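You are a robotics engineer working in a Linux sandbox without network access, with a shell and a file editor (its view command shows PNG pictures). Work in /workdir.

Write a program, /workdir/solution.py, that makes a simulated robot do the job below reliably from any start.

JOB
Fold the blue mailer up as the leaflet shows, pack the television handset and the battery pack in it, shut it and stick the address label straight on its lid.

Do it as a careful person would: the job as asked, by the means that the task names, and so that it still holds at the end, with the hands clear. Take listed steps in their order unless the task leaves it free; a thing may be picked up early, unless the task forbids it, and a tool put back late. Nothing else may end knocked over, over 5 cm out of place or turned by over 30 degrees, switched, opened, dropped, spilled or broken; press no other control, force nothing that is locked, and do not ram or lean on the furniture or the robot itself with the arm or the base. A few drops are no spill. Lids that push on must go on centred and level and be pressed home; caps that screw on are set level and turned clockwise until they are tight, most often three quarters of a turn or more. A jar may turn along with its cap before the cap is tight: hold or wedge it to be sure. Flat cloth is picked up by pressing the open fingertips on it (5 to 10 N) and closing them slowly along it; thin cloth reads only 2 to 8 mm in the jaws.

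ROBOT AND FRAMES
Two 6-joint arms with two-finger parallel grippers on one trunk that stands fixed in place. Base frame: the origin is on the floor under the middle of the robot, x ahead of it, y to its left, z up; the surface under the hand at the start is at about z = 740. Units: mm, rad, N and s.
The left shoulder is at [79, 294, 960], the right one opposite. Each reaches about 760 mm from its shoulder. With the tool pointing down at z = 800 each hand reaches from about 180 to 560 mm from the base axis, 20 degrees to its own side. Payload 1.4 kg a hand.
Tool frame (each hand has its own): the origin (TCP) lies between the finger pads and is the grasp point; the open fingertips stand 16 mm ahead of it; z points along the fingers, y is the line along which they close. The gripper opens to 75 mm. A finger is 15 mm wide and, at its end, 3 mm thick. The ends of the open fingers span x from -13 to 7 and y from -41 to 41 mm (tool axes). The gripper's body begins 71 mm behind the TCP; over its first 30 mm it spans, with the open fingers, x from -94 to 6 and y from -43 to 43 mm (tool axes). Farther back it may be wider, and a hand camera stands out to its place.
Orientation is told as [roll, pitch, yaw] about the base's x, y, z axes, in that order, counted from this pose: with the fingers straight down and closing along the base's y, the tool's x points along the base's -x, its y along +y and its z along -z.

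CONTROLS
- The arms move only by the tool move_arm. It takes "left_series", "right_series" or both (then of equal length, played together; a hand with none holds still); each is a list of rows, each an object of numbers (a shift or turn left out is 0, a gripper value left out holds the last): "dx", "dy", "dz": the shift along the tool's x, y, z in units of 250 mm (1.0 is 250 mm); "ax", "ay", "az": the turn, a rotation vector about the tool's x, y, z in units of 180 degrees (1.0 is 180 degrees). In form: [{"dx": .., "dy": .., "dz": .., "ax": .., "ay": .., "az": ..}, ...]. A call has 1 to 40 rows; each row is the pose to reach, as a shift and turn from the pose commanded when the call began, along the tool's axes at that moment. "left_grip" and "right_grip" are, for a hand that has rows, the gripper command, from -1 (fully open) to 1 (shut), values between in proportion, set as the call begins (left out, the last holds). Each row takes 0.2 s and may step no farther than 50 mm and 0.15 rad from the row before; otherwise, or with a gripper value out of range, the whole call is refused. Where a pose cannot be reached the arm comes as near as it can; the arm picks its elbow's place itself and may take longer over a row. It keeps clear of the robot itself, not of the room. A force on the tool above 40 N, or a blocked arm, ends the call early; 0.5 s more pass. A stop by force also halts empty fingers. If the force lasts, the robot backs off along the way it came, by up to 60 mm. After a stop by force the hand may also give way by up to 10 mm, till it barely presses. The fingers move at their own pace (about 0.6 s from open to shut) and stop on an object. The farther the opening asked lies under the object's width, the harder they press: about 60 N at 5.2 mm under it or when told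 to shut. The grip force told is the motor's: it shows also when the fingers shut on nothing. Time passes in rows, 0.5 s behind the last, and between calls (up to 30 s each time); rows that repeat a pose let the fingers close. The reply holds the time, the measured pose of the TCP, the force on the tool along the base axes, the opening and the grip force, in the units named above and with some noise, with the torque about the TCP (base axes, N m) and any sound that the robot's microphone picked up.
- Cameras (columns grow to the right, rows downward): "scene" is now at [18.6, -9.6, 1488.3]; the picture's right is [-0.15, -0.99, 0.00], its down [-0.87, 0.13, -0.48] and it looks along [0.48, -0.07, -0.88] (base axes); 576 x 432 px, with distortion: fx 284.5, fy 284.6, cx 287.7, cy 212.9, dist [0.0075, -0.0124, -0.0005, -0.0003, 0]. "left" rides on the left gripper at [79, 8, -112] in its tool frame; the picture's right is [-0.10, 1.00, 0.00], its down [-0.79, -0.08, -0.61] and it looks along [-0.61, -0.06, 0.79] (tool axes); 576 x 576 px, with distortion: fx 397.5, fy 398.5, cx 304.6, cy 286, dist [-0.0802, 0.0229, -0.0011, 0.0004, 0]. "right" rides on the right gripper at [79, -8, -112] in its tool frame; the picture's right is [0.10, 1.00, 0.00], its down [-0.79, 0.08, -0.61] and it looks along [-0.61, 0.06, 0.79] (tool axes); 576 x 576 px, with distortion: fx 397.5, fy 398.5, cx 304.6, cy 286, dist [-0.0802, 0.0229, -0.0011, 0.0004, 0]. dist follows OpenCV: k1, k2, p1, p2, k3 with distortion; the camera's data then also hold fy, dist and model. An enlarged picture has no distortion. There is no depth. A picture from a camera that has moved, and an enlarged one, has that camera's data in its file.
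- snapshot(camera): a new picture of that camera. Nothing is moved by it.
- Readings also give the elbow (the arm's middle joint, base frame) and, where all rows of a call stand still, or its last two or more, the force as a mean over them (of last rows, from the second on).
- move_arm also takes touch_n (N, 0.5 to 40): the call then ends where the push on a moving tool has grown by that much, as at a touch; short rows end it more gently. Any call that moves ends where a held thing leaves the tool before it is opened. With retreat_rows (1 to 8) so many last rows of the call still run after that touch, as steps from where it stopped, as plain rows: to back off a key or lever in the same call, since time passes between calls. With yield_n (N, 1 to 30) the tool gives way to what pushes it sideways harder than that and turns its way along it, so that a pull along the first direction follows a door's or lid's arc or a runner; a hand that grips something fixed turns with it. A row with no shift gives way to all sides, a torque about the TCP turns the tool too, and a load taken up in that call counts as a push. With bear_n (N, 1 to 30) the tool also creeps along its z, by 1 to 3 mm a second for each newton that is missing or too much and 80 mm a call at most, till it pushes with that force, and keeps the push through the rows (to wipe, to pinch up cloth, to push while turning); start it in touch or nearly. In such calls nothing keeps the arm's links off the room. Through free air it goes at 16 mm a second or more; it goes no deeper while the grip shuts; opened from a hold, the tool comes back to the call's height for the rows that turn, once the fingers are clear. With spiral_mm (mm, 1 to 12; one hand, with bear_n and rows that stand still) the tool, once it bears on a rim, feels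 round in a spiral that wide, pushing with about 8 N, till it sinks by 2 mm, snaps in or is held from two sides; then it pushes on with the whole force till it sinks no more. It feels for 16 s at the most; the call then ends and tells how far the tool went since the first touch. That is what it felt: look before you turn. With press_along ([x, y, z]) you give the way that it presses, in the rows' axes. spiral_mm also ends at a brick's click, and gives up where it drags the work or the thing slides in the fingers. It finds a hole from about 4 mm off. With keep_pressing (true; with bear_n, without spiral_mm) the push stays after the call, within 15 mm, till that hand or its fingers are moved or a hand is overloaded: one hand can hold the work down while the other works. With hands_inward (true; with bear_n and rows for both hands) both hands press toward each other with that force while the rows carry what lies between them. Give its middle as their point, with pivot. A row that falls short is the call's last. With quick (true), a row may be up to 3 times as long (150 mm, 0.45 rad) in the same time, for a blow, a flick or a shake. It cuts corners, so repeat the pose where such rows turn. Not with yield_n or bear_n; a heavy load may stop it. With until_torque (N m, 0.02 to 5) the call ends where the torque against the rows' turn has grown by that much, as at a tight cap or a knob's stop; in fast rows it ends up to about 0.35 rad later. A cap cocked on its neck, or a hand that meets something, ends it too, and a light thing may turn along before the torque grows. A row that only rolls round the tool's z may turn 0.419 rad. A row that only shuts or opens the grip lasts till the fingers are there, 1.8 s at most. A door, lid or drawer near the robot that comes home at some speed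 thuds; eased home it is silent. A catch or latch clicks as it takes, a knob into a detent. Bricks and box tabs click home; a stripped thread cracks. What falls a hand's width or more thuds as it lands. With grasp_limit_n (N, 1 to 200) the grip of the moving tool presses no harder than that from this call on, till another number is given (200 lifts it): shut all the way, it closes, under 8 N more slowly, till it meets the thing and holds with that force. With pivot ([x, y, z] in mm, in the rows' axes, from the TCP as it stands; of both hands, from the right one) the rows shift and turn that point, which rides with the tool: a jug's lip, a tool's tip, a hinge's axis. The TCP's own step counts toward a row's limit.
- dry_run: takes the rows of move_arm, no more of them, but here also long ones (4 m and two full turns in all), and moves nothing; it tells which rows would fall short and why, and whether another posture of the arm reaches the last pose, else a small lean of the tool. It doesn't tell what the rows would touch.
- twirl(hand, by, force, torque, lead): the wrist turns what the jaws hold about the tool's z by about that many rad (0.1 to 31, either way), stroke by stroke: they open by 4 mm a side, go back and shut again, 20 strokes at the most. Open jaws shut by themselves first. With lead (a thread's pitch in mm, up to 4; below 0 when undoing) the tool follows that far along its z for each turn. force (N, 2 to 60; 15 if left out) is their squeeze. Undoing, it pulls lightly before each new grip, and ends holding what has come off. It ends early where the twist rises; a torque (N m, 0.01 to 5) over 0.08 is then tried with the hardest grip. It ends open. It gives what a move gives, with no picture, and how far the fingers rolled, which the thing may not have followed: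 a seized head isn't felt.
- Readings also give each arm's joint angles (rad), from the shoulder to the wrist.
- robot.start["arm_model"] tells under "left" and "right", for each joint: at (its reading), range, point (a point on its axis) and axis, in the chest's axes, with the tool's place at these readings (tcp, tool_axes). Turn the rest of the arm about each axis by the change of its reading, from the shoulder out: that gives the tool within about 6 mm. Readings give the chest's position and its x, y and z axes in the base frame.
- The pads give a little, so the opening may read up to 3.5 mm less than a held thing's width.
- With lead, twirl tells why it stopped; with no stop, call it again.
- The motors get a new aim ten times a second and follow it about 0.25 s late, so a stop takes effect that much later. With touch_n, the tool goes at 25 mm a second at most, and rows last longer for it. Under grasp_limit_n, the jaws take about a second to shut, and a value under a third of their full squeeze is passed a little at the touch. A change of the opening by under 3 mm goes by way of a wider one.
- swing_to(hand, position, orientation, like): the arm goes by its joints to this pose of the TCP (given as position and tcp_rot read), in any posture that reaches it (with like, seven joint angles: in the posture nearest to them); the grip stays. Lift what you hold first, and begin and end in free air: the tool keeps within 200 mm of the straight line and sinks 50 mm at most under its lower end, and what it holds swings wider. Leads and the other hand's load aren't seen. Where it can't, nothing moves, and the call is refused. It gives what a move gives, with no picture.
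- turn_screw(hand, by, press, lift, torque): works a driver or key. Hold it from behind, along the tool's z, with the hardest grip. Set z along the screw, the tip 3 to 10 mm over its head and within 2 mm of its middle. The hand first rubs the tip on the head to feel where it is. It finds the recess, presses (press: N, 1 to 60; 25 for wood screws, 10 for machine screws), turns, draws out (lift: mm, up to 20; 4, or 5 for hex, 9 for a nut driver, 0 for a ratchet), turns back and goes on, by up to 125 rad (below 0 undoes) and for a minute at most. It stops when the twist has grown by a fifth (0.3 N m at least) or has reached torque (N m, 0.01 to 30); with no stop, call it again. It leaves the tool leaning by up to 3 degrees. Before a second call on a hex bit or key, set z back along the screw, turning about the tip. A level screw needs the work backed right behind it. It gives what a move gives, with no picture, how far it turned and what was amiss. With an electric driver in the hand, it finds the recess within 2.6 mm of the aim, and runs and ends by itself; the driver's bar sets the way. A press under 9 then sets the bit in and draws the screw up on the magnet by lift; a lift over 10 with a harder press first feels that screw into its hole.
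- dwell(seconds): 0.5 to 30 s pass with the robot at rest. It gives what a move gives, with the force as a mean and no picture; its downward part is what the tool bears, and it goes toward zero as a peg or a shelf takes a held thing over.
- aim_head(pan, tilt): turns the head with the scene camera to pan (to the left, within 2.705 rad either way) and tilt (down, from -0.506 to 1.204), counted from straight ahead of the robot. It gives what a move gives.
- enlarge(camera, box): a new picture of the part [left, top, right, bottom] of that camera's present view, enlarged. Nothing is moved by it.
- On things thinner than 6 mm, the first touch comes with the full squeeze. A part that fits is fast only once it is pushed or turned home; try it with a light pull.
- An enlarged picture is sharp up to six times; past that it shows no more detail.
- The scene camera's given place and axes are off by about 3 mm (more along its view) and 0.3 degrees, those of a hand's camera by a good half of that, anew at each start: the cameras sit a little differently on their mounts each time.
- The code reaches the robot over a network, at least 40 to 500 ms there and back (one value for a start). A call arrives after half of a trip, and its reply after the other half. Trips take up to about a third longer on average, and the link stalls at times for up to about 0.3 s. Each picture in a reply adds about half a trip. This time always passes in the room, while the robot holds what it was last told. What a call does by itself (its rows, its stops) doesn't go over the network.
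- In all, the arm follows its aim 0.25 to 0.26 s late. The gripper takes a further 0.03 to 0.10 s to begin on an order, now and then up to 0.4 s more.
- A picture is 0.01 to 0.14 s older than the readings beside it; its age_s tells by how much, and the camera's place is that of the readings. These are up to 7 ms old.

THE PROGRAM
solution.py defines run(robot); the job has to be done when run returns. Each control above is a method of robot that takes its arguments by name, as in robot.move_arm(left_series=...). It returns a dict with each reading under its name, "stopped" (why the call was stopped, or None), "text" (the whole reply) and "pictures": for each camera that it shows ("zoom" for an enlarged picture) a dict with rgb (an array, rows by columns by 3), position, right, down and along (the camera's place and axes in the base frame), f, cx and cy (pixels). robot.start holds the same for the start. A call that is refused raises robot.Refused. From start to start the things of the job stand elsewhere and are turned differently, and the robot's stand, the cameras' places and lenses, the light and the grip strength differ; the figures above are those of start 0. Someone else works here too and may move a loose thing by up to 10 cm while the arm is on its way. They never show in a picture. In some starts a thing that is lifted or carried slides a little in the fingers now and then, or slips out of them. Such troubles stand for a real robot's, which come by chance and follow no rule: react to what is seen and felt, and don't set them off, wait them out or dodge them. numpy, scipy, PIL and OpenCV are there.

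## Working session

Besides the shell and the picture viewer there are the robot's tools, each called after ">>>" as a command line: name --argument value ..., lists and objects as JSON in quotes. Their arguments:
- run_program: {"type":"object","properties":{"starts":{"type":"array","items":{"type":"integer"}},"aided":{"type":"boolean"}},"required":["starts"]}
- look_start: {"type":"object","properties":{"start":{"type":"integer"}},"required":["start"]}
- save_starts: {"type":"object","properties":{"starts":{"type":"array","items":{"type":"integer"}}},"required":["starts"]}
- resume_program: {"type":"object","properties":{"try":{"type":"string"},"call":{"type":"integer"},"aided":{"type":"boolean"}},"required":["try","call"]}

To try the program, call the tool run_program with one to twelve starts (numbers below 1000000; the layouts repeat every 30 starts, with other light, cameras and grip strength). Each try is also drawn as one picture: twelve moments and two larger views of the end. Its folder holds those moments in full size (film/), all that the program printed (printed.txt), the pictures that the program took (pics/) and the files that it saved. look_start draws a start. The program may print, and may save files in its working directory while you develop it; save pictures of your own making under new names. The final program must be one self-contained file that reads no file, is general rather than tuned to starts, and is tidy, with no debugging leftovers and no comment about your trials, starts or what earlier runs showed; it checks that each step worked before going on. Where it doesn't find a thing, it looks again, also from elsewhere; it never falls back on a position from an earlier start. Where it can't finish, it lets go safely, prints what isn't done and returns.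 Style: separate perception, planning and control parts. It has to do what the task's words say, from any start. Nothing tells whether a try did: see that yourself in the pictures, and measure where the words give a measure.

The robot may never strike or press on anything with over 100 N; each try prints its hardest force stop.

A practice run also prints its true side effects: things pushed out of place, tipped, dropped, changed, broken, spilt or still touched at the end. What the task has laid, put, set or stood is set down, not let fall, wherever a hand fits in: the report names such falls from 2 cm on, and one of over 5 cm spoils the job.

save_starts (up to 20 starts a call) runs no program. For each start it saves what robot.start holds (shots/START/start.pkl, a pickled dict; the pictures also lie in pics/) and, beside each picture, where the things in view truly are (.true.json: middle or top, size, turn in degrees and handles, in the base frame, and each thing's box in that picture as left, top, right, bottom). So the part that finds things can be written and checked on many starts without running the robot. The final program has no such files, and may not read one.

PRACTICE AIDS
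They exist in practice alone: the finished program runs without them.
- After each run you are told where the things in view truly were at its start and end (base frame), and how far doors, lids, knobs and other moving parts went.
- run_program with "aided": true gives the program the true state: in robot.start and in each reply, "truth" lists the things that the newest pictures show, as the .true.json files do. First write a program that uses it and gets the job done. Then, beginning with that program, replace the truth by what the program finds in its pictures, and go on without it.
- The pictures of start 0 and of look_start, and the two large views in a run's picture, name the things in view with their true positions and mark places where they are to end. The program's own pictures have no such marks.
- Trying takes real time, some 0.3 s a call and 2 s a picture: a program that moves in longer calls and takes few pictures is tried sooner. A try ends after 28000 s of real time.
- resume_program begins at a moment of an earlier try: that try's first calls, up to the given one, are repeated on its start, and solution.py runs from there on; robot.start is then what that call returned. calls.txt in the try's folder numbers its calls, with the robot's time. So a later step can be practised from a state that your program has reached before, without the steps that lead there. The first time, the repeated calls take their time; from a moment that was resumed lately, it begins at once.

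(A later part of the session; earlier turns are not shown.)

View /workdir/pics/s.png

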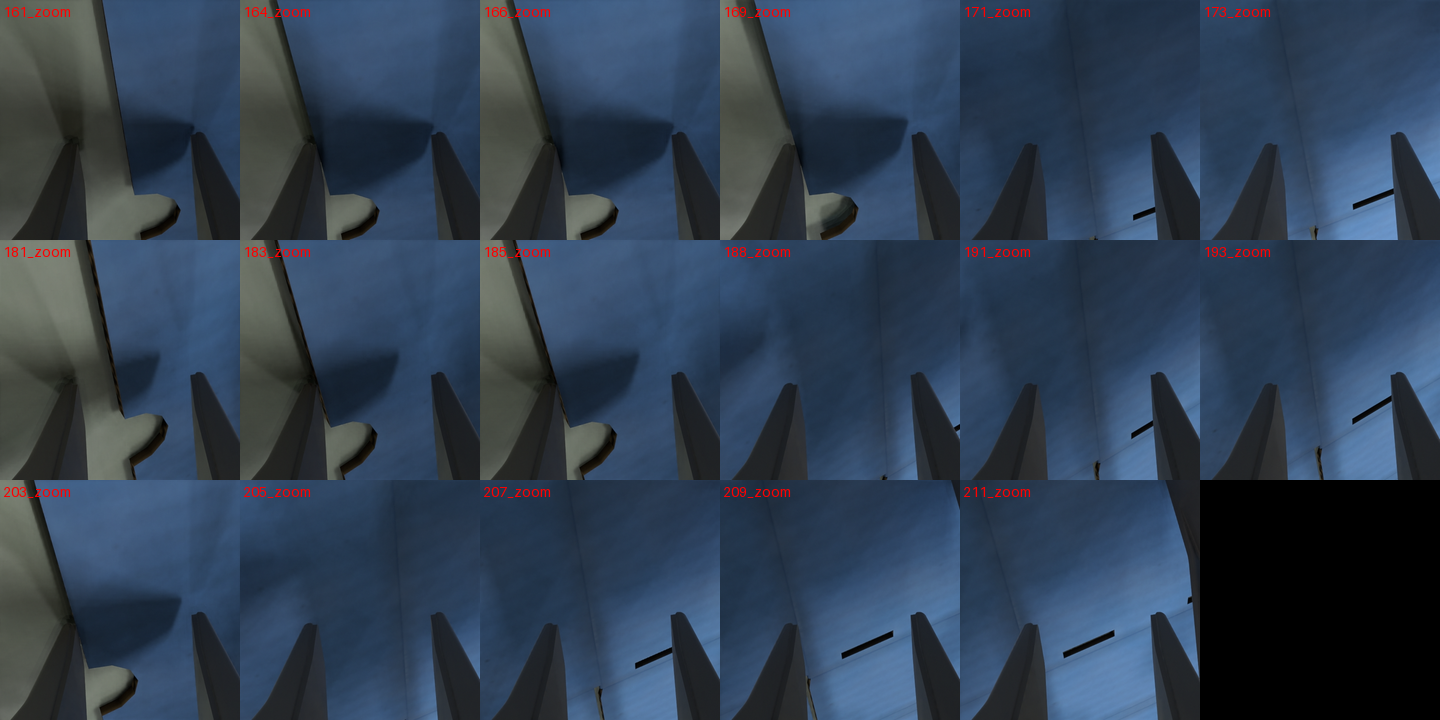

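```bash
cd /workdir && wc -l src/*.py dev/*.py && cat src/a_geometry.py src/c_planning.py
```

```text
   199 src/a_geometry.py
   263 src/b_perception.py
   137 src/b_things.py
   267 src/c_planning.py
   222 src/d_control.py
   129 src/e_job.py
   170 src/f_walls.py
    12 dev/a1.py
    39 dev/a2.py
    29 dev/a3.py
    20 dev/a4.py
    13 dev/a5.py
    15 dev/aided.py
    25 dev/blank.py
     8 dev/build.py
    56 dev/clear.py
    92 dev/ctl.py
   111 dev/dev.py
    19 dev/e1.py
    44 dev/e10.py
    32 dev/e11.py
    23 dev/e12.py
    17 dev/e2.py
    20 dev/e3.py
    26 dev/e4.py
    27 dev/e5.py
    25 dev/e6.py
    24 dev/e7.py
    22 dev/e8.py
    23 dev/e9.py
    23 dev/fit_hull.py
    50 dev/fit_hull2.py
    51 dev/h.py
    25 dev/kin.py
    88 dev/lib.py
    23 dev/oracle.py
    11 dev/r1.py
    12 dev/r2.py
    15 dev/r3.py
    25 dev/r4.py
    15 dev/sheet.py
   167 dev/sim.py
     8 dev/sub.py
    19 dev/util.py
     6 dev/zs.py
  2647 total
"""Fold the blue mailer, pack the handset and the battery pack, shut it and label it.

Lengths are in mm, forces in N and angles in degrees unless a name says otherwise.
The mailer's frame has u along its long side (to the right when the lid points away
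from the robot), v toward the lid and w up from the table.
"""
import re
from collections import namedtuple
from copy import copy
from dataclasses import dataclass, field, replace

import cv2
import numpy as np
from scipy import ndimage, sparse
from scipy.optimize import least_squares
from scipy.sparse.csgraph import dijkstra
from scipy.spatial.transform import Rotation


class Setback(Exception):
    """A step did not work; it may be tried again."""


# ======================================================================================
# Geometry: frames, the mailer's panels and the arms
# ======================================================================================

TABLE = 740.0
CARD = 2.2
LEFT, RIGHT = -1, 1
SIDES = (RIGHT, LEFT)
HAND_NAME = {LEFT: "left", RIGHT: "right"}
U, V, UP = np.eye(3)
TOOL_DOWN = np.diag([-1.0, 1.0, -1.0])


def vec(*values):
    return np.array(values, float)


def unit(v):
    return v / np.linalg.norm(v, axis=-1, keepdims=True)


def rotation(rotvec):
    """Rotation matrix of a rotation vector in rad."""
    angle = np.sqrt(np.dot(rotvec, rotvec))
    if angle < 1e-12:
        return np.eye(3)
    x, y, z = np.asarray(rotvec) / angle
    cross = np.array([[0, -z, y], [z, 0, -x], [-y, x, 0]])
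    return np.eye(3) + np.sin(angle) * cross + (1 - np.cos(angle)) * cross @ cross


def rotvec(matrix):
    return Rotation.from_matrix(matrix).as_rotvec()


def turn(axis, degrees):
    return rotation(np.radians(degrees) * axis)


def cos(degrees):
    return np.cos(np.radians(degrees))


def sin(degrees):
    return np.sin(np.radians(degrees))


def wrap(degrees, period=360.0):
    return (degrees + period / 2) % period - period / 2


@dataclass
class Place:
    """Where a thing lies on the table."""
    x: float
    y: float
    yaw: float

    @property
    def axes(self):
        return turn(UP, self.yaw)

    @property
    def origin(self):
        return vec(self.x, self.y, TABLE)

    def world(self, points):
        return np.asarray(points, float) @ self.axes.T + self.origin

    def local(self, points):
        return (points - self.origin) @ self.axes

    def distance(self, other):
        return np.hypot(self.x - other.x, self.y - other.y)


Panel = namedtuple("Panel", "parent hinge axis outline")


def _panels():
    """The blank's panels, parents first, with their outlines as it lies flat."""
    panels = {}

    def add(name, parent, hinge, axis, outline):
        flat = np.array([(u, v, CARD / 2) for u, v in outline], float)
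        if np.cross(flat, np.roll(flat, -1, 0))[:, 2].sum() < 0:
            flat = flat[::-1]
        panels[name] = Panel(parent, vec(*hinge, CARD / 2), axis, flat)

    def across(half):
        return half + [(-u, v) for u, v in half[::-1]]

    def along(side, half):
        return [(side * u, v) for u, v in half + [(u, -v) for u, v in half[::-1]]]

    add("base", None, (0, 0), U, across([(98.3, -54), (98.3, 54)]))
    add("front", "base", (0, -54), -U, across([(95, -54), (95, -114.5), (10.3, -114.5)]))
    add("back", "base", (0, 54), U, across([(95, 54), (95, 115.2)]))
    add("lid", "back", (0, 115.2), U, across([(87, 115.2), (87, 220)]))
    corner = [(62 + 20 * cos(a), 253.3 + 20 * sin(a)) for a in (0, 30, 60, 90)]
    add("flap", "lid", (0, 220), U, across([(82, 220)] + corner))
    ear = [(95, 56.8), (141.5, 56.8), (144.2, 59.5), (144.2, 97), (119.5, 110.5), (95, 112.3)]
    wing = [(87, 117.3), (97, 119.5), (107, 124.5), (117, 133), (126, 143.5), (133, 153.5),
            (138.5, 163), (138.5, 194), (87, 211.5)]
    for s in SIDES:
        add(("front ear", s), "front", (95 * s, 0), -s * V, [(s * u, -v) for u, v in ear])
        add(("back ear", s), "back", (95 * s, 0), -s * V, [(s * u, v) for u, v in ear])
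        add(("wing", s), "lid", (87 * s, 0), -s * V, [(s * u, v) for u, v in wing])
        add(("outer", s), "base", (98.3 * s, 0), -s * V, along(s, [(98.3, 55), (159.3, 55)]))
        add(("top", s), ("outer", s), (159.3 * s, 0), -s * V, along(s, [(159.3, 52), (166, 51.6)]))
        add(("inner", s), ("top", s), (166 * s, 0), -s * V, along(s, [(166, 51.6), (224.5, 48.3)]))
    return panels


PANELS = _panels()


def panel_frames(angles):
    """For each panel the rotation and shift that take its flat points to the folded ones."""
    frames = {"base": (np.eye(3), np.zeros(3))}
    for name, panel in PANELS.items():
        if panel.parent is not None:
            axes, shift = frames[panel.parent]
            fold = turn(panel.axis, angles.get(name, 0.0))
            frames[name] = axes @ fold, shift + axes @ (panel.hinge - fold @ panel.hinge)
    return frames


def folded(angles, name, point):
    """Where a point (u, v, w) of the flat blank, on the given panel, is after folding."""
    axes, shift = panel_frames(angles)[name]
    return axes @ np.asarray(point, float) + shift


class Arm:
    """Kinematics of one arm's six moving joints (rad), from the robot's own model."""
    MOVING = [0, 1, 3, 4, 5, 6]

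    def __init__(self, model, chest):
        self.home = np.array(model["at"])[self.MOVING]
        self.low, self.high = np.array(model["range"])[self.MOVING].T
        self.points = np.array(model["point"])[self.MOVING] + chest
        self.axes = unit(np.array(model["axis"])[self.MOVING])
        self.tcp = np.array(model["tcp"]) + chest
        self.tool = Rotation.from_matrix(np.array(model["tool_axes"]).T).as_matrix()

    def chain(self, q):
        """The TCP, the tool's axes, and a point on each joint's axis with that axis."""
        total, shift, points, axes = np.eye(3), np.zeros(3), [], []
        for point, axis, angle in zip(self.points, self.axes, q - self.home):
            points.append(total @ point + shift)
            axes.append(total @ axis)
            step = rotation(axis * angle)
            shift = shift + total @ (point - step @ point)
            total = total @ step
        return total @ self.tcp + shift, total @ self.tool, np.array(points), np.array(axes)

    def pose(self, q):
        return self.chain(q)[:2]

    def jacobian(self, q, at):
        tcp, tool, points, axes = self.chain(q)
        return np.vstack([np.cross(axes, tcp + tool @ at - points).T, axes.T])

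    def solve(self, tcp, tool, q):
        """The joint angles near q that reach a pose, and what is left of the error."""
        weights = vec(1, 1, 1, 200, 200, 200)
        for _ in range(40):
            now, now_tool, points, axes = self.chain(q)
            error = np.r_[tcp - now, rotvec(tool @ now_tool.T)] * weights
            if np.abs(error).max() < 0.03:
                break
            jacobian = np.vstack([np.cross(axes, now - points).T, axes.T]) * weights[:, None]
            step = np.linalg.solve(jacobian.T @ jacobian + 25 * np.eye(6), jacobian.T @ error)
            q = np.clip(q + step * min(1, 0.5 / np.abs(step).max()), self.low, self.high)
        return q, np.abs(error).max()


# ======================================================================================
# Planning: where the fingers go to fold, pack and label
# ======================================================================================

TIP = vec(1, 0, 16)         # the end of the shut fingers in the tool's frame
OPEN = 75.0
CREASE = 2.3                # spring of a crease: N mm per rad and mm of its length
FRONT_EDGE = vec(-26, -114.5)
FLAT_PLACE = Place(300, 70, -90)    # where the flat blank is clear of the trunk and the leaflet
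WORK_PLACE = Place(415, 70, -90)    # where the mailer is folded once its lid is off the table
WALL_STOP = 139.0           # how far a wall folds before its ears meet the card


@dataclass
class Way:
    """A pose of the tool, told by where its point `at` is, and the push it exerts there."""
    point: np.ndarray
    axes: np.ndarray
    force: np.ndarray = field(default_factory=lambda: np.zeros(3))
    at: np.ndarray = field(default_factory=TIP.copy)
    rows: int = 1

    @property
    def tcp(self):
        return self.point - self.axes @ self.at

    def moved(self, shift=0.0, force=(0, 0, 0), rows=1):
        return Way(self.point + shift, self.axes, vec(*force), self.at, rows)

    def toward(self, other, share):
        point = self.tcp + self.axes @ other.at
        return Way(point + (other.point - point) * share,
                   self.axes @ rotation(rotvec(self.axes.T @ other.axes) * share),
                   self.force + (other.force - self.force) * share, other.at)


def tool(camera, lean=0.0, toward=None):
    """Tool axes with the camera on the given side and the fingers leaning `toward`."""
    camera = unit(camera)
    axes = np.column_stack([camera, np.cross(-UP, camera), -UP])
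    return turn(unit(np.cross(-UP, camera if toward is None else toward)), lean) @ axes


def leading(axes, direction):
    """The point of the shut fingers' end that is foremost in a direction."""
    x, y, _ = direction @ axes
    return TIP + vec(7 * np.tanh(6 * x), 3 * np.tanh(6 * y), 0)


def crease_length(name):
    panel = PANELS[name]
    on_hinge = np.abs((panel.outline - panel.hinge) @ np.cross(panel.axis, UP)) < 0.5
    return np.ptp(panel.outline[on_hinge] @ panel.axis)


def lever_of(name, point):
    """How far a point (u, v) of a panel is from the panel's crease."""
    panel = PANELS[name]
    return abs((vec(*point, 0) - panel.hinge) @ np.cross(panel.axis, UP))


def rest_after(angle):
    """The angle to which a crease springs back after a brief fold."""
    return 0.55 * (angle - 12)


def crease_moment(name, angle, rest):
    """What a crease pushes back with (N mm); beyond 12 degrees it partly yields."""
    rest = max(rest, rest_after(angle))
    return CREASE * crease_length(name) * np.radians(max(angle - rest, 0))


@dataclass
class Mailer:
    place: Place
    angles: dict

    def way(self, point, axes, force=(0, 0, 0), at=TIP, rows=1):
        """A way given in the mailer's frame."""
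        frame = self.place.axes
        return Way(self.place.world(point), frame @ axes, frame @ vec(*force), vec(*at), rows)

    def bent(self, changes):
        return Mailer(self.place, {**self.angles, **changes})

    def slope(self, name, edge):
        """How far a panel's free edge has risen from the table, as an angle."""
        rise = folded(self.angles, name, (*edge, 0))[2] / lever_of(name, edge)
        return np.degrees(np.arcsin(np.clip(rise, 0, 1)))

    def push(self, name, point, angle, axes, load=1.0, clear=0.0, at=None):
        """The fingers on the outside of a panel (`clear` mm off it), folding it to an angle."""
        frame, shift = panel_frames({**self.angles, name: angle})[name]
        flat = vec(*point, -clear)
        force = load * crease_moment(name, angle, self.angles[name]) / lever_of(name, point)
        normal = frame @ UP
        return self.way(frame @ flat + shift, axes, normal * force,
                        leading(axes, normal) if at is None else at)

    def push_edge(self, name, edge, angle, axes, thrust, overlap=0.0, gap=0.0, load=1.0):
        """A finger's back on a panel's free edge, thrusting it toward its crease as it rises.

        The finger reaches `overlap` mm past the edge; once the panel leans away from the finger,
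        it is the tip that pushes, on the panel's face.
        """
        frame = panel_frames({**self.angles, name: angle})[name][0]
        flat_inward = np.cross(PANELS[name].axis, UP)
        inward, normal = frame @ flat_inward, frame @ UP
        ahead = np.sign(flat_inward @ axes[:, 1])
        tip = leading(axes, flat_inward) + vec(0, ahead * gap / 2, 0)
        shaft = unit(vec(0, ahead * 0.19, -1))
        if normal @ axes @ shaft < 0:
            return self.push(name, edge + flat_inward[:2] * overlap, angle, axes, load, at=tip)
        way = self.push(name, edge, angle, axes, load, at=tip + shaft * overlap)
        thrust *= min(normal @ axes @ shaft * 2, 1)
        return way.moved(force=way.force + self.place.axes @ inward * thrust)


def heading(degrees):
    return vec(cos(degrees), sin(degrees), 0)


def between(first, last, step=14.0):
    """Even steps after the first value, up to the last."""
    return np.linspace(first, last, int(np.ceil(abs(last - first) / step)) + 1)[1:]


def prying(mailer, name, edge, slope, axes, thrust, overlap):
    """A finger that raises a panel by its edge; an inner wall bends at two creases alike."""
    if name[0] == "inner":
        slope /= 2
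        mailer = mailer.bent({("top", name[1]): slope})
    return mailer.push_edge(name, edge, slope, axes, thrust, overlap)


def holding(mailer, side, u=35.0):
    """A hand that holds the base down, leaning in from its own side."""
    return mailer.way((u * side, 0, CARD), tool(side * U, 33, -side * U))


def on_wing(mailer, wall, lid=0.0, load=1.0):
    """The right fingers shut on the right wing, holding the back wall and the lid at two angles."""
    wing = np.interp(wall, (0, 70), (48, 20))
    frame, shift = panel_frames({"back": wall, "lid": lid, ("wing", RIGHT): wing})["wing", RIGHT]
    axes = frame @ turn(UP, 8) @ tool(-V, 90, -U)
    tip = frame @ vec(109, 176, CARD / 2) + shift
    moment = crease_moment("back", wall, mailer.angles["back"]) + 1
    force = (moment + crease_moment("lid", -lid, -mailer.angles["lid"])) / 61
    line = folded({"back": wall}, "back", (tip[0], 54 + moment / force, CARD / 2))
    return mailer.way(line, axes, force * load * turn(U, wall) @ UP, TIP + (line - tip) @ axes)


def at_front_wall(angle):
    """The axes of the left hand at the front wall: it leans outward, and over as the wall folds."""
    return turn(U, np.interp(angle, (10, 110), (-3, 39))) @ turn(V, -22) @ tool(heading(166))


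def behind_front_wall(mailer, angle, load=1.0):
    """The left fingers behind the front wall, dragging it down as it folds."""
    axes = at_front_wall(angle)
    way = mailer.push_edge("front", FRONT_EDGE, angle, axes, 6 * load, 15, load=load)
    return way.moved(force=way.force - UP * load * np.interp(angle, (55, 85, 139), (0, 3, 2)))


def behind_ear(mailer, side, angle, load=1.0, clear=0.0):
    """The fingers under the lid's wing, pushing a back ear forward."""
    return mailer.push(("back ear", side), (side * 129, 78), angle, tool(-V, 58, -side * U), load, clear)


def on_ear(mailer, wall, side, angle):
    """The fingers shut on an ear from above, holding it at an angle and its wall near upright."""
    back, lean, upright = (1, 32, 88) if wall == "back" else (-1, 0, 85)
    stand = np.interp(angle, (20, 100), (mailer.angles[wall], upright))
    frame, shift = panel_frames({wall: stand, (wall + " ear", side): angle})[wall + " ear", side]
    camera, ahead = side * back * U, -back * V
    axes = turn(UP, -side * back * lean) @ np.column_stack([camera, np.cross(ahead, camera), ahead])
    return mailer.way(frame @ vec(side * (127 - 2 * back), back * 83, CARD / 2) + shift, frame @ axes)


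ROLL = ((6, 27), (25, 27), (50, 27), (72, 31), (88, 36), (92, 46), (92, 56), (92, 66), (92, 76))


def rolling(mailer, side, outer, inner, gap):
    """The leading one of the open fingers on the inner wall, as a side wall is rolled over."""
    state = mailer.bent({("outer", side): outer, ("top", side): inner})
    return state.push_edge(("inner", side), vec(side * 224.5, -5), inner, tool(-V, 4, V), 2, 17, gap)


def route(start, goal, hindrance, low, cell):
    """Places through which the flat blank slides to a goal over the least hindrance."""
    radius, yaws = int(310 / cell), goal.yaw + np.arange(0, 360, 10.0)
    padded = np.pad(hindrance.astype(np.float32), radius)
    x, y = (low[i] + cell * np.arange(hindrance.shape[i]) for i in range(2))
    rows, columns = (x > 245) & (x < 485), (y > -205) & (y < 155)
    toll = 1 + np.array([cv2.matchTemplate(padded, cv2.dilate(
        blank_mask(yaw, cell, radius), np.ones((3, 3))).astype(np.float32), cv2.TM_CCORR
    )[rows][:, columns] for yaw in yaws]).clip(0)
    nodes = np.stack(np.meshgrid(yaws, x[rows], y[columns], indexing="ij"), -1).reshape(-1, 3)
    index = np.arange(toll.size).reshape(toll.shape)
    graph = sparse.csr_matrix((toll.size, toll.size))
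    for step in list(np.ndindex(3, 3, 3))[:13]:
        step = np.array(step) - 1
        a, b = (grid[:, 1:-1, 1:-1].ravel() for grid in (index, np.roll(index, step, (0, 1, 2))))
        cost = np.linalg.norm(step * (2.5, 1, 1)) * (toll.ravel()[a] + toll.ravel()[b])
        graph += sparse.csr_matrix((cost, (a, b)), graph.shape)
    inner = index[:, 1:-1, 1:-1].ravel()
    first, last = (inner[(np.abs(wrap(nodes[inner, 0] - p.yaw))
                          + np.abs(nodes[inner, 1:] - (p.x, p.y)).sum(1)).argmin()]
                   for p in (start, goal))
    toward, path = dijkstra(graph, False, last, True)[1], [first]
    while path[-1] != last:
        path.append(toward[path[-1]])
    places = [start] + [Place(*nodes[i, [1, 2, 0]]) for i in path[2:-1:2]] + [goal]
    turns = np.unwrap([place.yaw for place in places], period=360)
    return [replace(place, yaw=yaw) for place, yaw in zip(places, turns)]


def dragging(side, spot):
    """The axes of a hand that presses on a spot: it leans away from the other and from afar."""
    far = np.interp(spot[0], (270, 450), (-0.3, 1))
    return tool(-side * V, 16 + 8 * max(far, 0), unit(side * V + far * U))


def drag_points(path):
    """Two points of the blank that stay side by side and within reach along a path."""
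    middle = Place(max(p.x for p in path), path[0].y, (path[0].yaw + path[-1].yaw) / 2)
    nearer = np.clip(middle.x - 420, 0, 35)
    inside = cv2.erode(blank_mask(0, 1.0, 300), np.ones((27, 27)))
    points = {}
    for side in SIDES:
        trials = [middle.axes.T @ vec(-nearer, -y * side, CARD) for y in range(135, 60, -5)]
        points[side] = next((p for p in trials if inside[int(p[0]) + 300, int(p[1]) + 300]),
                            trials[-1])
    return points


def viewing(point, target):
    """A way at a point from which the hand's camera has the target in view."""
    away = (point - target) * (1, 1, 0) - vec(90, 0, 0)
    pitch = np.degrees(np.arctan2(np.linalg.norm(away), point[2] - target[2] + 128))
    return Way(point, tool(away, np.clip(pitch - 38, 0, 25), -unit(away)))


def first_stations(place):
    """Pairs of poses from which both hands see the blank, wherever it lies."""
    return [{side: viewing(vec(x, -y * side, TABLE + height), place.world(V * 60))
             for side in SIDES} for x, y, height in ((390, 230, 130), (300, 130, 120), (250, 240, 190))]


def working_stations():
    """Pairs of poses like those of the folding, from which the hands see the blank."""
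    mailer = Mailer(replace(WORK_PLACE, x=WORK_PLACE.x - 50), {})

    def poses(side):
        out = side * U
        return [mailer.way((150 * side, 0, 110), tool(out - 0.2 * V, 10, -out)),
                mailer.way((130 * side, -20, 120), tool(-0.8 * out - 0.6 * V, 35)),
                mailer.way((100 * side, -60, 110), tool(-V, 40, -out)),
                mailer.way((110 * side, -90, 120), tool(0.5 * out - V, 20, V - 0.5 * out))]
    return [dict(zip(SIDES, pair)) for pair in zip(*map(poses, SIDES))]


def watching(mailer, side):
    """A pose beside the mailer from which the hand's camera sees all of it."""
    return mailer.way((230 * side, -40, 130), tool(-V, 50, -side * U))
```

```bash
cd /workdir && cat src/d_control.py src/e_job.py
```

```text
# ======================================================================================
# Control: the two hands
# ======================================================================================

STIFFNESS = vec(80, 80, 80, 10, 10, 10) * 1000      # of the joints, N mm / rad
FRICTION = vec(350, 1050, 950, 70, 70, 70)          # of the joints, N mm

TRUNK = vec(153, 851)                               # front and top of the trunk's plate
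HULL = np.array([(87, 0, -122, 32), (0, 0, 0, 26), (0, 0, -40, 45), (-44, 0, -110, 50),
                 (-44, 0, -166, 50)] + [(x, y, -80, 29) for x in (-81, -5) for y in (-50, 50)])

Row = namedtuple("Row", "tcp axes goal drift way")


def apart(a, b):
    """Distance and angle (rad) between two poses."""
    return np.linalg.norm(a.tcp - b.tcp), np.linalg.norm(rotvec(a.axes.T @ b.axes))


def blend(a, b, share):
    """A row part of the way from one row to the next."""
    twist = rotvec(a.axes.T @ b.axes)
    return b._replace(tcp=a.tcp + (b.tcp - a.tcp) * share, axes=a.axes @ rotation(twist * share))


def trunk_gap(tcp, axes):
    """The room between the trunk and balls that enclose the hand."""
    out = (tcp + HULL[:, :3] @ axes.T)[:, ::2] - TRUNK
    return (np.linalg.norm(out.clip(0), axis=1) + out.max(1).clip(None, 0) - HULL[:, 3]).min()


class Hand:
    """One arm: what it reads, how far off that reading is, and what it was last told."""

    def __init__(self, side, start):
        self.side, self.name = side, HAND_NAME[side]
        self.arm = Arm(start["arm_model"][self.name], vec(*start["chest position"]))
        self.offset = np.zeros(6)
        self.sag = np.zeros(6)
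        self.astray = False
        self.read(start)
        self.resync()

    def read(self, reply):
        self.read_tcp = vec(*reply[self.name + "_position"])
        self.read_axes = (Rotation.from_euler("xyz", reply[self.name + "_tcp_rot"]).as_matrix()
                          @ TOOL_DOWN)
        joints = vec(*reply[self.name + "_joint angles"])[Arm.MOVING]
        self.joints = self.arm.solve(self.read_tcp, self.read_axes, joints)[0]
        self.force = vec(*reply[self.name + "_wrist_force"])
        self.gap = reply[self.name + "_finger_gap"]

    def pose(self):
        return self.arm.pose(self.joints + self.offset)

    def point(self, at=TIP):
        tcp, axes = self.pose()
        return tcp + axes @ at

    @property
    def way(self):
        return self.told.way

    def resync(self):
        """After a stop the arm's aim is where it stands."""
        way = Way(self.point(), self.pose()[1])
        self.told = Row(self.read_tcp, self.read_axes, self.joints, np.zeros(6), way)

    def fall_short(self, rows, short):
        """A call ended between two rows: the arm's aim is known only roughly."""
        share = np.clip(1 - short / max(apart(*rows)[0], 0.1), 0, 1)
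        self.told, self.astray = blend(*rows, share), True

    def recalibrate(self, offset):
        self.offset = offset
        tcp, axes = self.arm.pose(self.told.goal + offset)
        self.told = self.told._replace(way=Way(tcp + axes @ TIP, axes))

    def learn_sag(self):
        self.sag = np.clip(self.sag + 0.6 * (self.told.goal - self.joints), -0.03, 0.03)

    def plan(self, ways):
        """Commands that make the soft joints follow the ways and push as they say."""
        goal, drift, rows = self.told.goal, self.told.drift, []
        low, high = self.arm.low + 0.02, self.arm.high - 0.02
        for way in ways:
            true, error = self.arm.solve(way.tcp, way.axes, goal + self.offset)
            if error > 6:
                raise Setback(f"the {self.name} hand does not reach {way.point.round()}")
            drift = np.clip(drift + (true - self.offset - goal) / 0.004, -1, 1)
            goal = true - self.offset
            torque = self.arm.jacobian(true, way.at)[:3].T @ way.force + FRICTION * drift
            command = goal + self.sag + torque / STIFFNESS
            rows.append(Row(*self.arm.pose(np.clip(command, low, high)), goal, drift, way))
        return rows

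    def series(self, rows):
        tcp, axes = self.told.tcp, self.told.axes
        steps = [np.r_[axes.T @ (row.tcp - tcp) / 250, rotvec(axes.T @ row.axes) / np.pi]
                 for row in rows]
        return [dict(zip(("dx", "dy", "dz", "ax", "ay", "az"), step.tolist())) for step in steps]


class Body:
    """Moves both hands along ways given in the base frame."""

    def __init__(self, robot):
        self.robot = robot
        self.hands = {side: Hand(side, robot.start) for side in SIDES}
        self.sounds = ""

    def call(self, name, **arguments):
        reply = getattr(self.robot, name)(**arguments)
        if "left_position" in reply:
            for hand in self.hands.values():
                hand.read(reply)
            self.sounds += reply["text"]
        trace(self, name, reply)  # DEV
        return reply

    def wait(self, seconds):
        self.call("dwell", seconds=seconds)

    def go(self, ways, gaps=None, step=30.0, free=False, **options):
        """Play the ways of one or both hands together; `free` says that they end in free air."""
        gaps = gaps or {}
        ways = {**{side: [self.hands[side].way] for side in gaps}, **ways}
        rows = self._rows(self._interpolated(ways, step))
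        check_rows(self, rows)  # DEV
        grips = {HAND_NAME[side] + "_grip": 1 - 2 * gap / OPEN for side, gap in gaps.items()}
        for first in range(0, len(next(iter(rows.values()))), 40):
            part = {side: rows[side][first:first + 40] for side in rows}
            series = {HAND_NAME[s] + "_series": self.hands[s].series(part[s]) for s in part}
            before = {side: self.hands[side].told for side in part}
            reply = self.call("move_arm", **series, **grips, **options)
            for side in part:
                self.hands[side].told = part[side][-1]
            if reply["stopped"]:
                for hand in self.hands.values():
                    hand.resync()
                raise Setback(f"the move was stopped: {reply['stopped']}")
            short = re.search(r"out of reach.*?\(row (\d+):.*?short by ([\d.]+) mm", reply["text"])
            if short:
                index = int(short[1]) - 1
                for side in part:
                    self.hands[side].fall_short(([before[side]] + part[side])[index:index + 2],
                                                float(short[2]))
                if first + index < len(rows[side]) - 3:
                    raise Setback("a hand could not follow its way")
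        if free:
            for side in rows:
                self.settle(self.hands[side])

    def settle(self, hand):
        """In free air: restore the arm's aim if a row fell short, else learn how it sags."""
        if hand.astray:
            angles = Rotation.from_matrix(hand.told.axes @ TOOL_DOWN).as_euler("xyz")
            try:
                self.call("swing_to", hand=hand.name, position=hand.told.tcp.tolist(),
                          orientation=angles.tolist(), like=np.insert(hand.joints, 2, 0).tolist())
            except self.robot.Refused as refusal:
                raise Setback(f"the {hand.name} hand does not reach its place") from refusal
            hand.astray = False
        else:
            hand.learn_sag()

    def _interpolated(self, ways, step):
        legs = max(map(len, ways.values()))
        tracks = {side: [self.hands[side].way] + track + track[-1:] * (legs - len(track))
                  for side, track in ways.items()}
        fine = {side: [] for side in ways}
        for leg in range(legs):
            pairs = {side: track[leg:leg + 2] for side, track in tracks.items()}
            count = 1
            for a, b in pairs.values():
                shift, angle = apart(a, b)
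                count = max(count, b.rows if b is not a else 1, shift / step, angle / 0.12,
                            np.linalg.norm(a.force - b.force) / 5)
            count = int(np.ceil(count))
            for side, (a, b) in pairs.items():
                fine[side] += [a.toward(b, (i + 1) / count) for i in range(count)]
        return fine

    def _rows(self, ways):
        plans = {side: self.hands[side].plan(track) for side, track in ways.items()}
        rows = {side: [self.hands[side].told] for side in plans}
        for targets in zip(*plans.values()):
            strides = [apart(rows[side][-1], row) for side, row in zip(plans, targets)]
            count = int(np.ceil(max(max(shift / 48, angle / 0.145, 1) for shift, angle in strides)))
            for side, row in zip(plans, targets):
                last = rows[side][-1]
                rows[side] += [blend(last, row, (i + 1) / count) for i in range(count)]
        return {side: track[1:] + track[-1:] for side, track in rows.items()}


class Eyes:
    """Takes pictures, with the cameras' poses corrected."""

    def __init__(self, body):
        self.body = body
        pictures = body.robot.start["pictures"]
        self.calibration = Calibration(body.hands, pictures)
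        self.overview = Picture(pictures["scene"])

    def scene(self, points=None):
        """The head's view, enlarged to the given points."""
        if points is None:
            data = self.body.call("snapshot", camera="scene")["pictures"]["scene"]
            self.overview = Picture(data)
        else:
            pixels, size = self.overview.project(points), self.overview.size
            low = np.clip(pixels.min(0) - 10, 0, size - 40)
            high = np.clip(pixels.max(0) + 10, low + 40, size)
            box = np.r_[low, high].round().astype(int).tolist()
            data = self.body.call("enlarge", camera="scene", box=box)["pictures"]["zoom"]
        return self.calibration.picture(Calibration.SCENE, data)

    def hand(self, side):
        name = HAND_NAME[side]
        return self.calibration.picture(side, self.body.call("snapshot", camera=name)["pictures"][name])


# ======================================================================================
# The job
# ======================================================================================

class Job:
    def __init__(self, robot):
        self.body = Body(robot)
        self.hands = self.body.hands
        self.go = self.body.go
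        self.eyes = Eyes(self.body)
        self.mailer = None

    # ---- moves that all steps share ----

    @staticmethod
    def parking(side):
        return Way(vec(250, -330 * side, 985), TOOL_DOWN)

    def park(self, sides=SIDES, gaps=None):
        self.go({side: [self.parking(side)] for side in sides}, gaps, step=45, free=True)

    def withdraw(self):
        """Take both hands to where their cameras see the whole mailer."""
        self.go({side: [watching(self.mailer, side)] for side in SIDES}, step=45, free=True)

    def overhead(self, side, way, height=110.0):
        """A way above another one, drawn in toward the shoulder to stay within reach."""
        rise = max(TABLE + height - way.point[2], 0)
        inward = unit((self.parking(side).point - way.point) * (1, 1, 0))
        return way.moved(UP * rise + inward * max(rise - 60, 0) * 0.6)

    def reach(self, ways, gaps=None):
        """Bring hands from above to ways that lie in free air."""
        tracks = {side: [self.overhead(side, way), self.overhead(side, way, 75), way]
                  for side, way in ways.items()}
        self.go(tracks, gaps, step=45, free=True)

    def bear(self, ways, force=None):
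        """Set the fingers down softly from just above their ways and press."""
        self.go({side: [way.moved(UP * 3, rows=2), way.moved(force=-UP * 2, rows=4),
                        way.moved(force=-UP * 4, rows=2), way.moved(force=-UP * force) if force else way]
                 for side, way in ways.items()})

    def lift_off(self, sides, height=50.0):
        """Take the load off the fingers where they stand, and raise them."""
        tracks = {}
        for side in sides:
            way = self.hands[side].way
            way = replace(way, point=self.hands[side].point(way.at))
            tracks[side] = [way.moved(force=UP * way.force[2] / 2), way.moved(UP * 4, rows=2),
                            way.moved(UP * height)]
        self.go(tracks)

    def crease(self, side):
        """Hold a fold, easing the push as the crease gives."""
        way = self.hands[side].way
        self.go({side: [way.moved(force=0.84 * way.force, rows=30)]})
        self.body.wait(6)

    def pry(self, side, name, edge, axes, holder, wanted):
        """Raise a panel that lies flat, stroke by stroke, until it rests at the wanted slope."""
        inward = self.mailer.place.axes @ np.cross(PANELS[name].axis, UP)

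        def outside():
            return prying(self.mailer, name, edge, 0, axes, 0, 0).moved(-11 * inward - UP)

        self.reach({side: outside().moved(UP * 14), -side: holder.moved(UP * 14)},
                   dict.fromkeys(SIDES, 0))
        self.bear({-side: holder})
        for _ in range(6):
            self.bear({side: outside()}, 4)
            self.stroke(side, name, edge, axes, inward)
            self.look()
            if self.mailer.slope(name, edge) >= wanted:
                return
        raise Setback("an edge of the card keeps slipping off the finger")

    def stroke(self, side, name, edge, axes, inward):
        """Press a finger on a panel's edge, raise that by friction, and let it sink back."""
        rest = self.mailer.slope(name, edge)
        thrust, top = (7.5, 36) if rest < 4 else (5.5, 64)
        top += 12 * (name[0] == "inner")

        def way(angle, rows=2):
            overlap = lever_of(name, edge) * sin(rest)
            return replace(prying(self.mailer, name, edge, angle, axes, thrust, overlap), rows=rows)

        self.go({side: [way(rest).moved(force=way(rest).force + 2 * inward - 3 * UP, rows=6)]})
        self.go({side: [way(rest, 4)] + [way(angle) for angle in between(rest, top, 6)]})
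        self.go({side: [way(top * 0.7).moved(-4 * inward), way(rest).moved(-14 * inward + 12 * UP)]})

    def take_edge(self, side, way, gap=0.0):
        """Come from outside and below the edge to a way that pushes on it."""
        ahead = unit(way.force * (1, 1, 0))
        self.go({side: [way.moved(ahead * -14)]}, {side: gap}, free=True)
        self.go({side: [way.moved(force=ahead * np.linalg.norm(way.force), rows=4), replace(way, rows=2)]})

    # ---- finding the blank and calibrating the hands ----

    def find_blank(self):
        """The flat blank's place and the picture that shows it."""
        coarse = match_blank(self.eyes.scene())
        if coarse is None:
            raise Setback("the flat blank is not in view")
        picture = self.eyes.scene(coarse.world(RIM_POINTS))
        place = fit_blank(picture, coarse)
        if place is None:
            raise Setback("the blank's outline does not fit")
        self.mailer = Mailer(place, dict.fromkeys(PANELS, 0.0))
        DEV["place"] = place  # DEV
        return picture

    def calibrate(self, stations):
        pictures, place = [], self.mailer.place
        for ways in stations:
            self.go({side: [way] for side, way in ways.items()}, step=45, free=True)
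            pictures += [(side, self.eyes.hand(side)) for side in ways]
        self.park()
        pictures.append((Calibration.SCENE, self.eyes.scene(place.world(RIM_POINTS))))
        after = fit_blank(pictures[-1][1], place)
        if after is None or after.distance(place) > 3 or abs(after.yaw - place.yaw) > 1:
            raise Setback("the blank was moved during the calibration")
        calibration = self.eyes.calibration
        counts = calibration.learn(after, pictures)
        self.mailer.place = Place(*calibration.places[-1])
        if min(counts[side] for side in SIDES) < 2:
            raise Setback("a hand's camera did not see enough of the blank")
```

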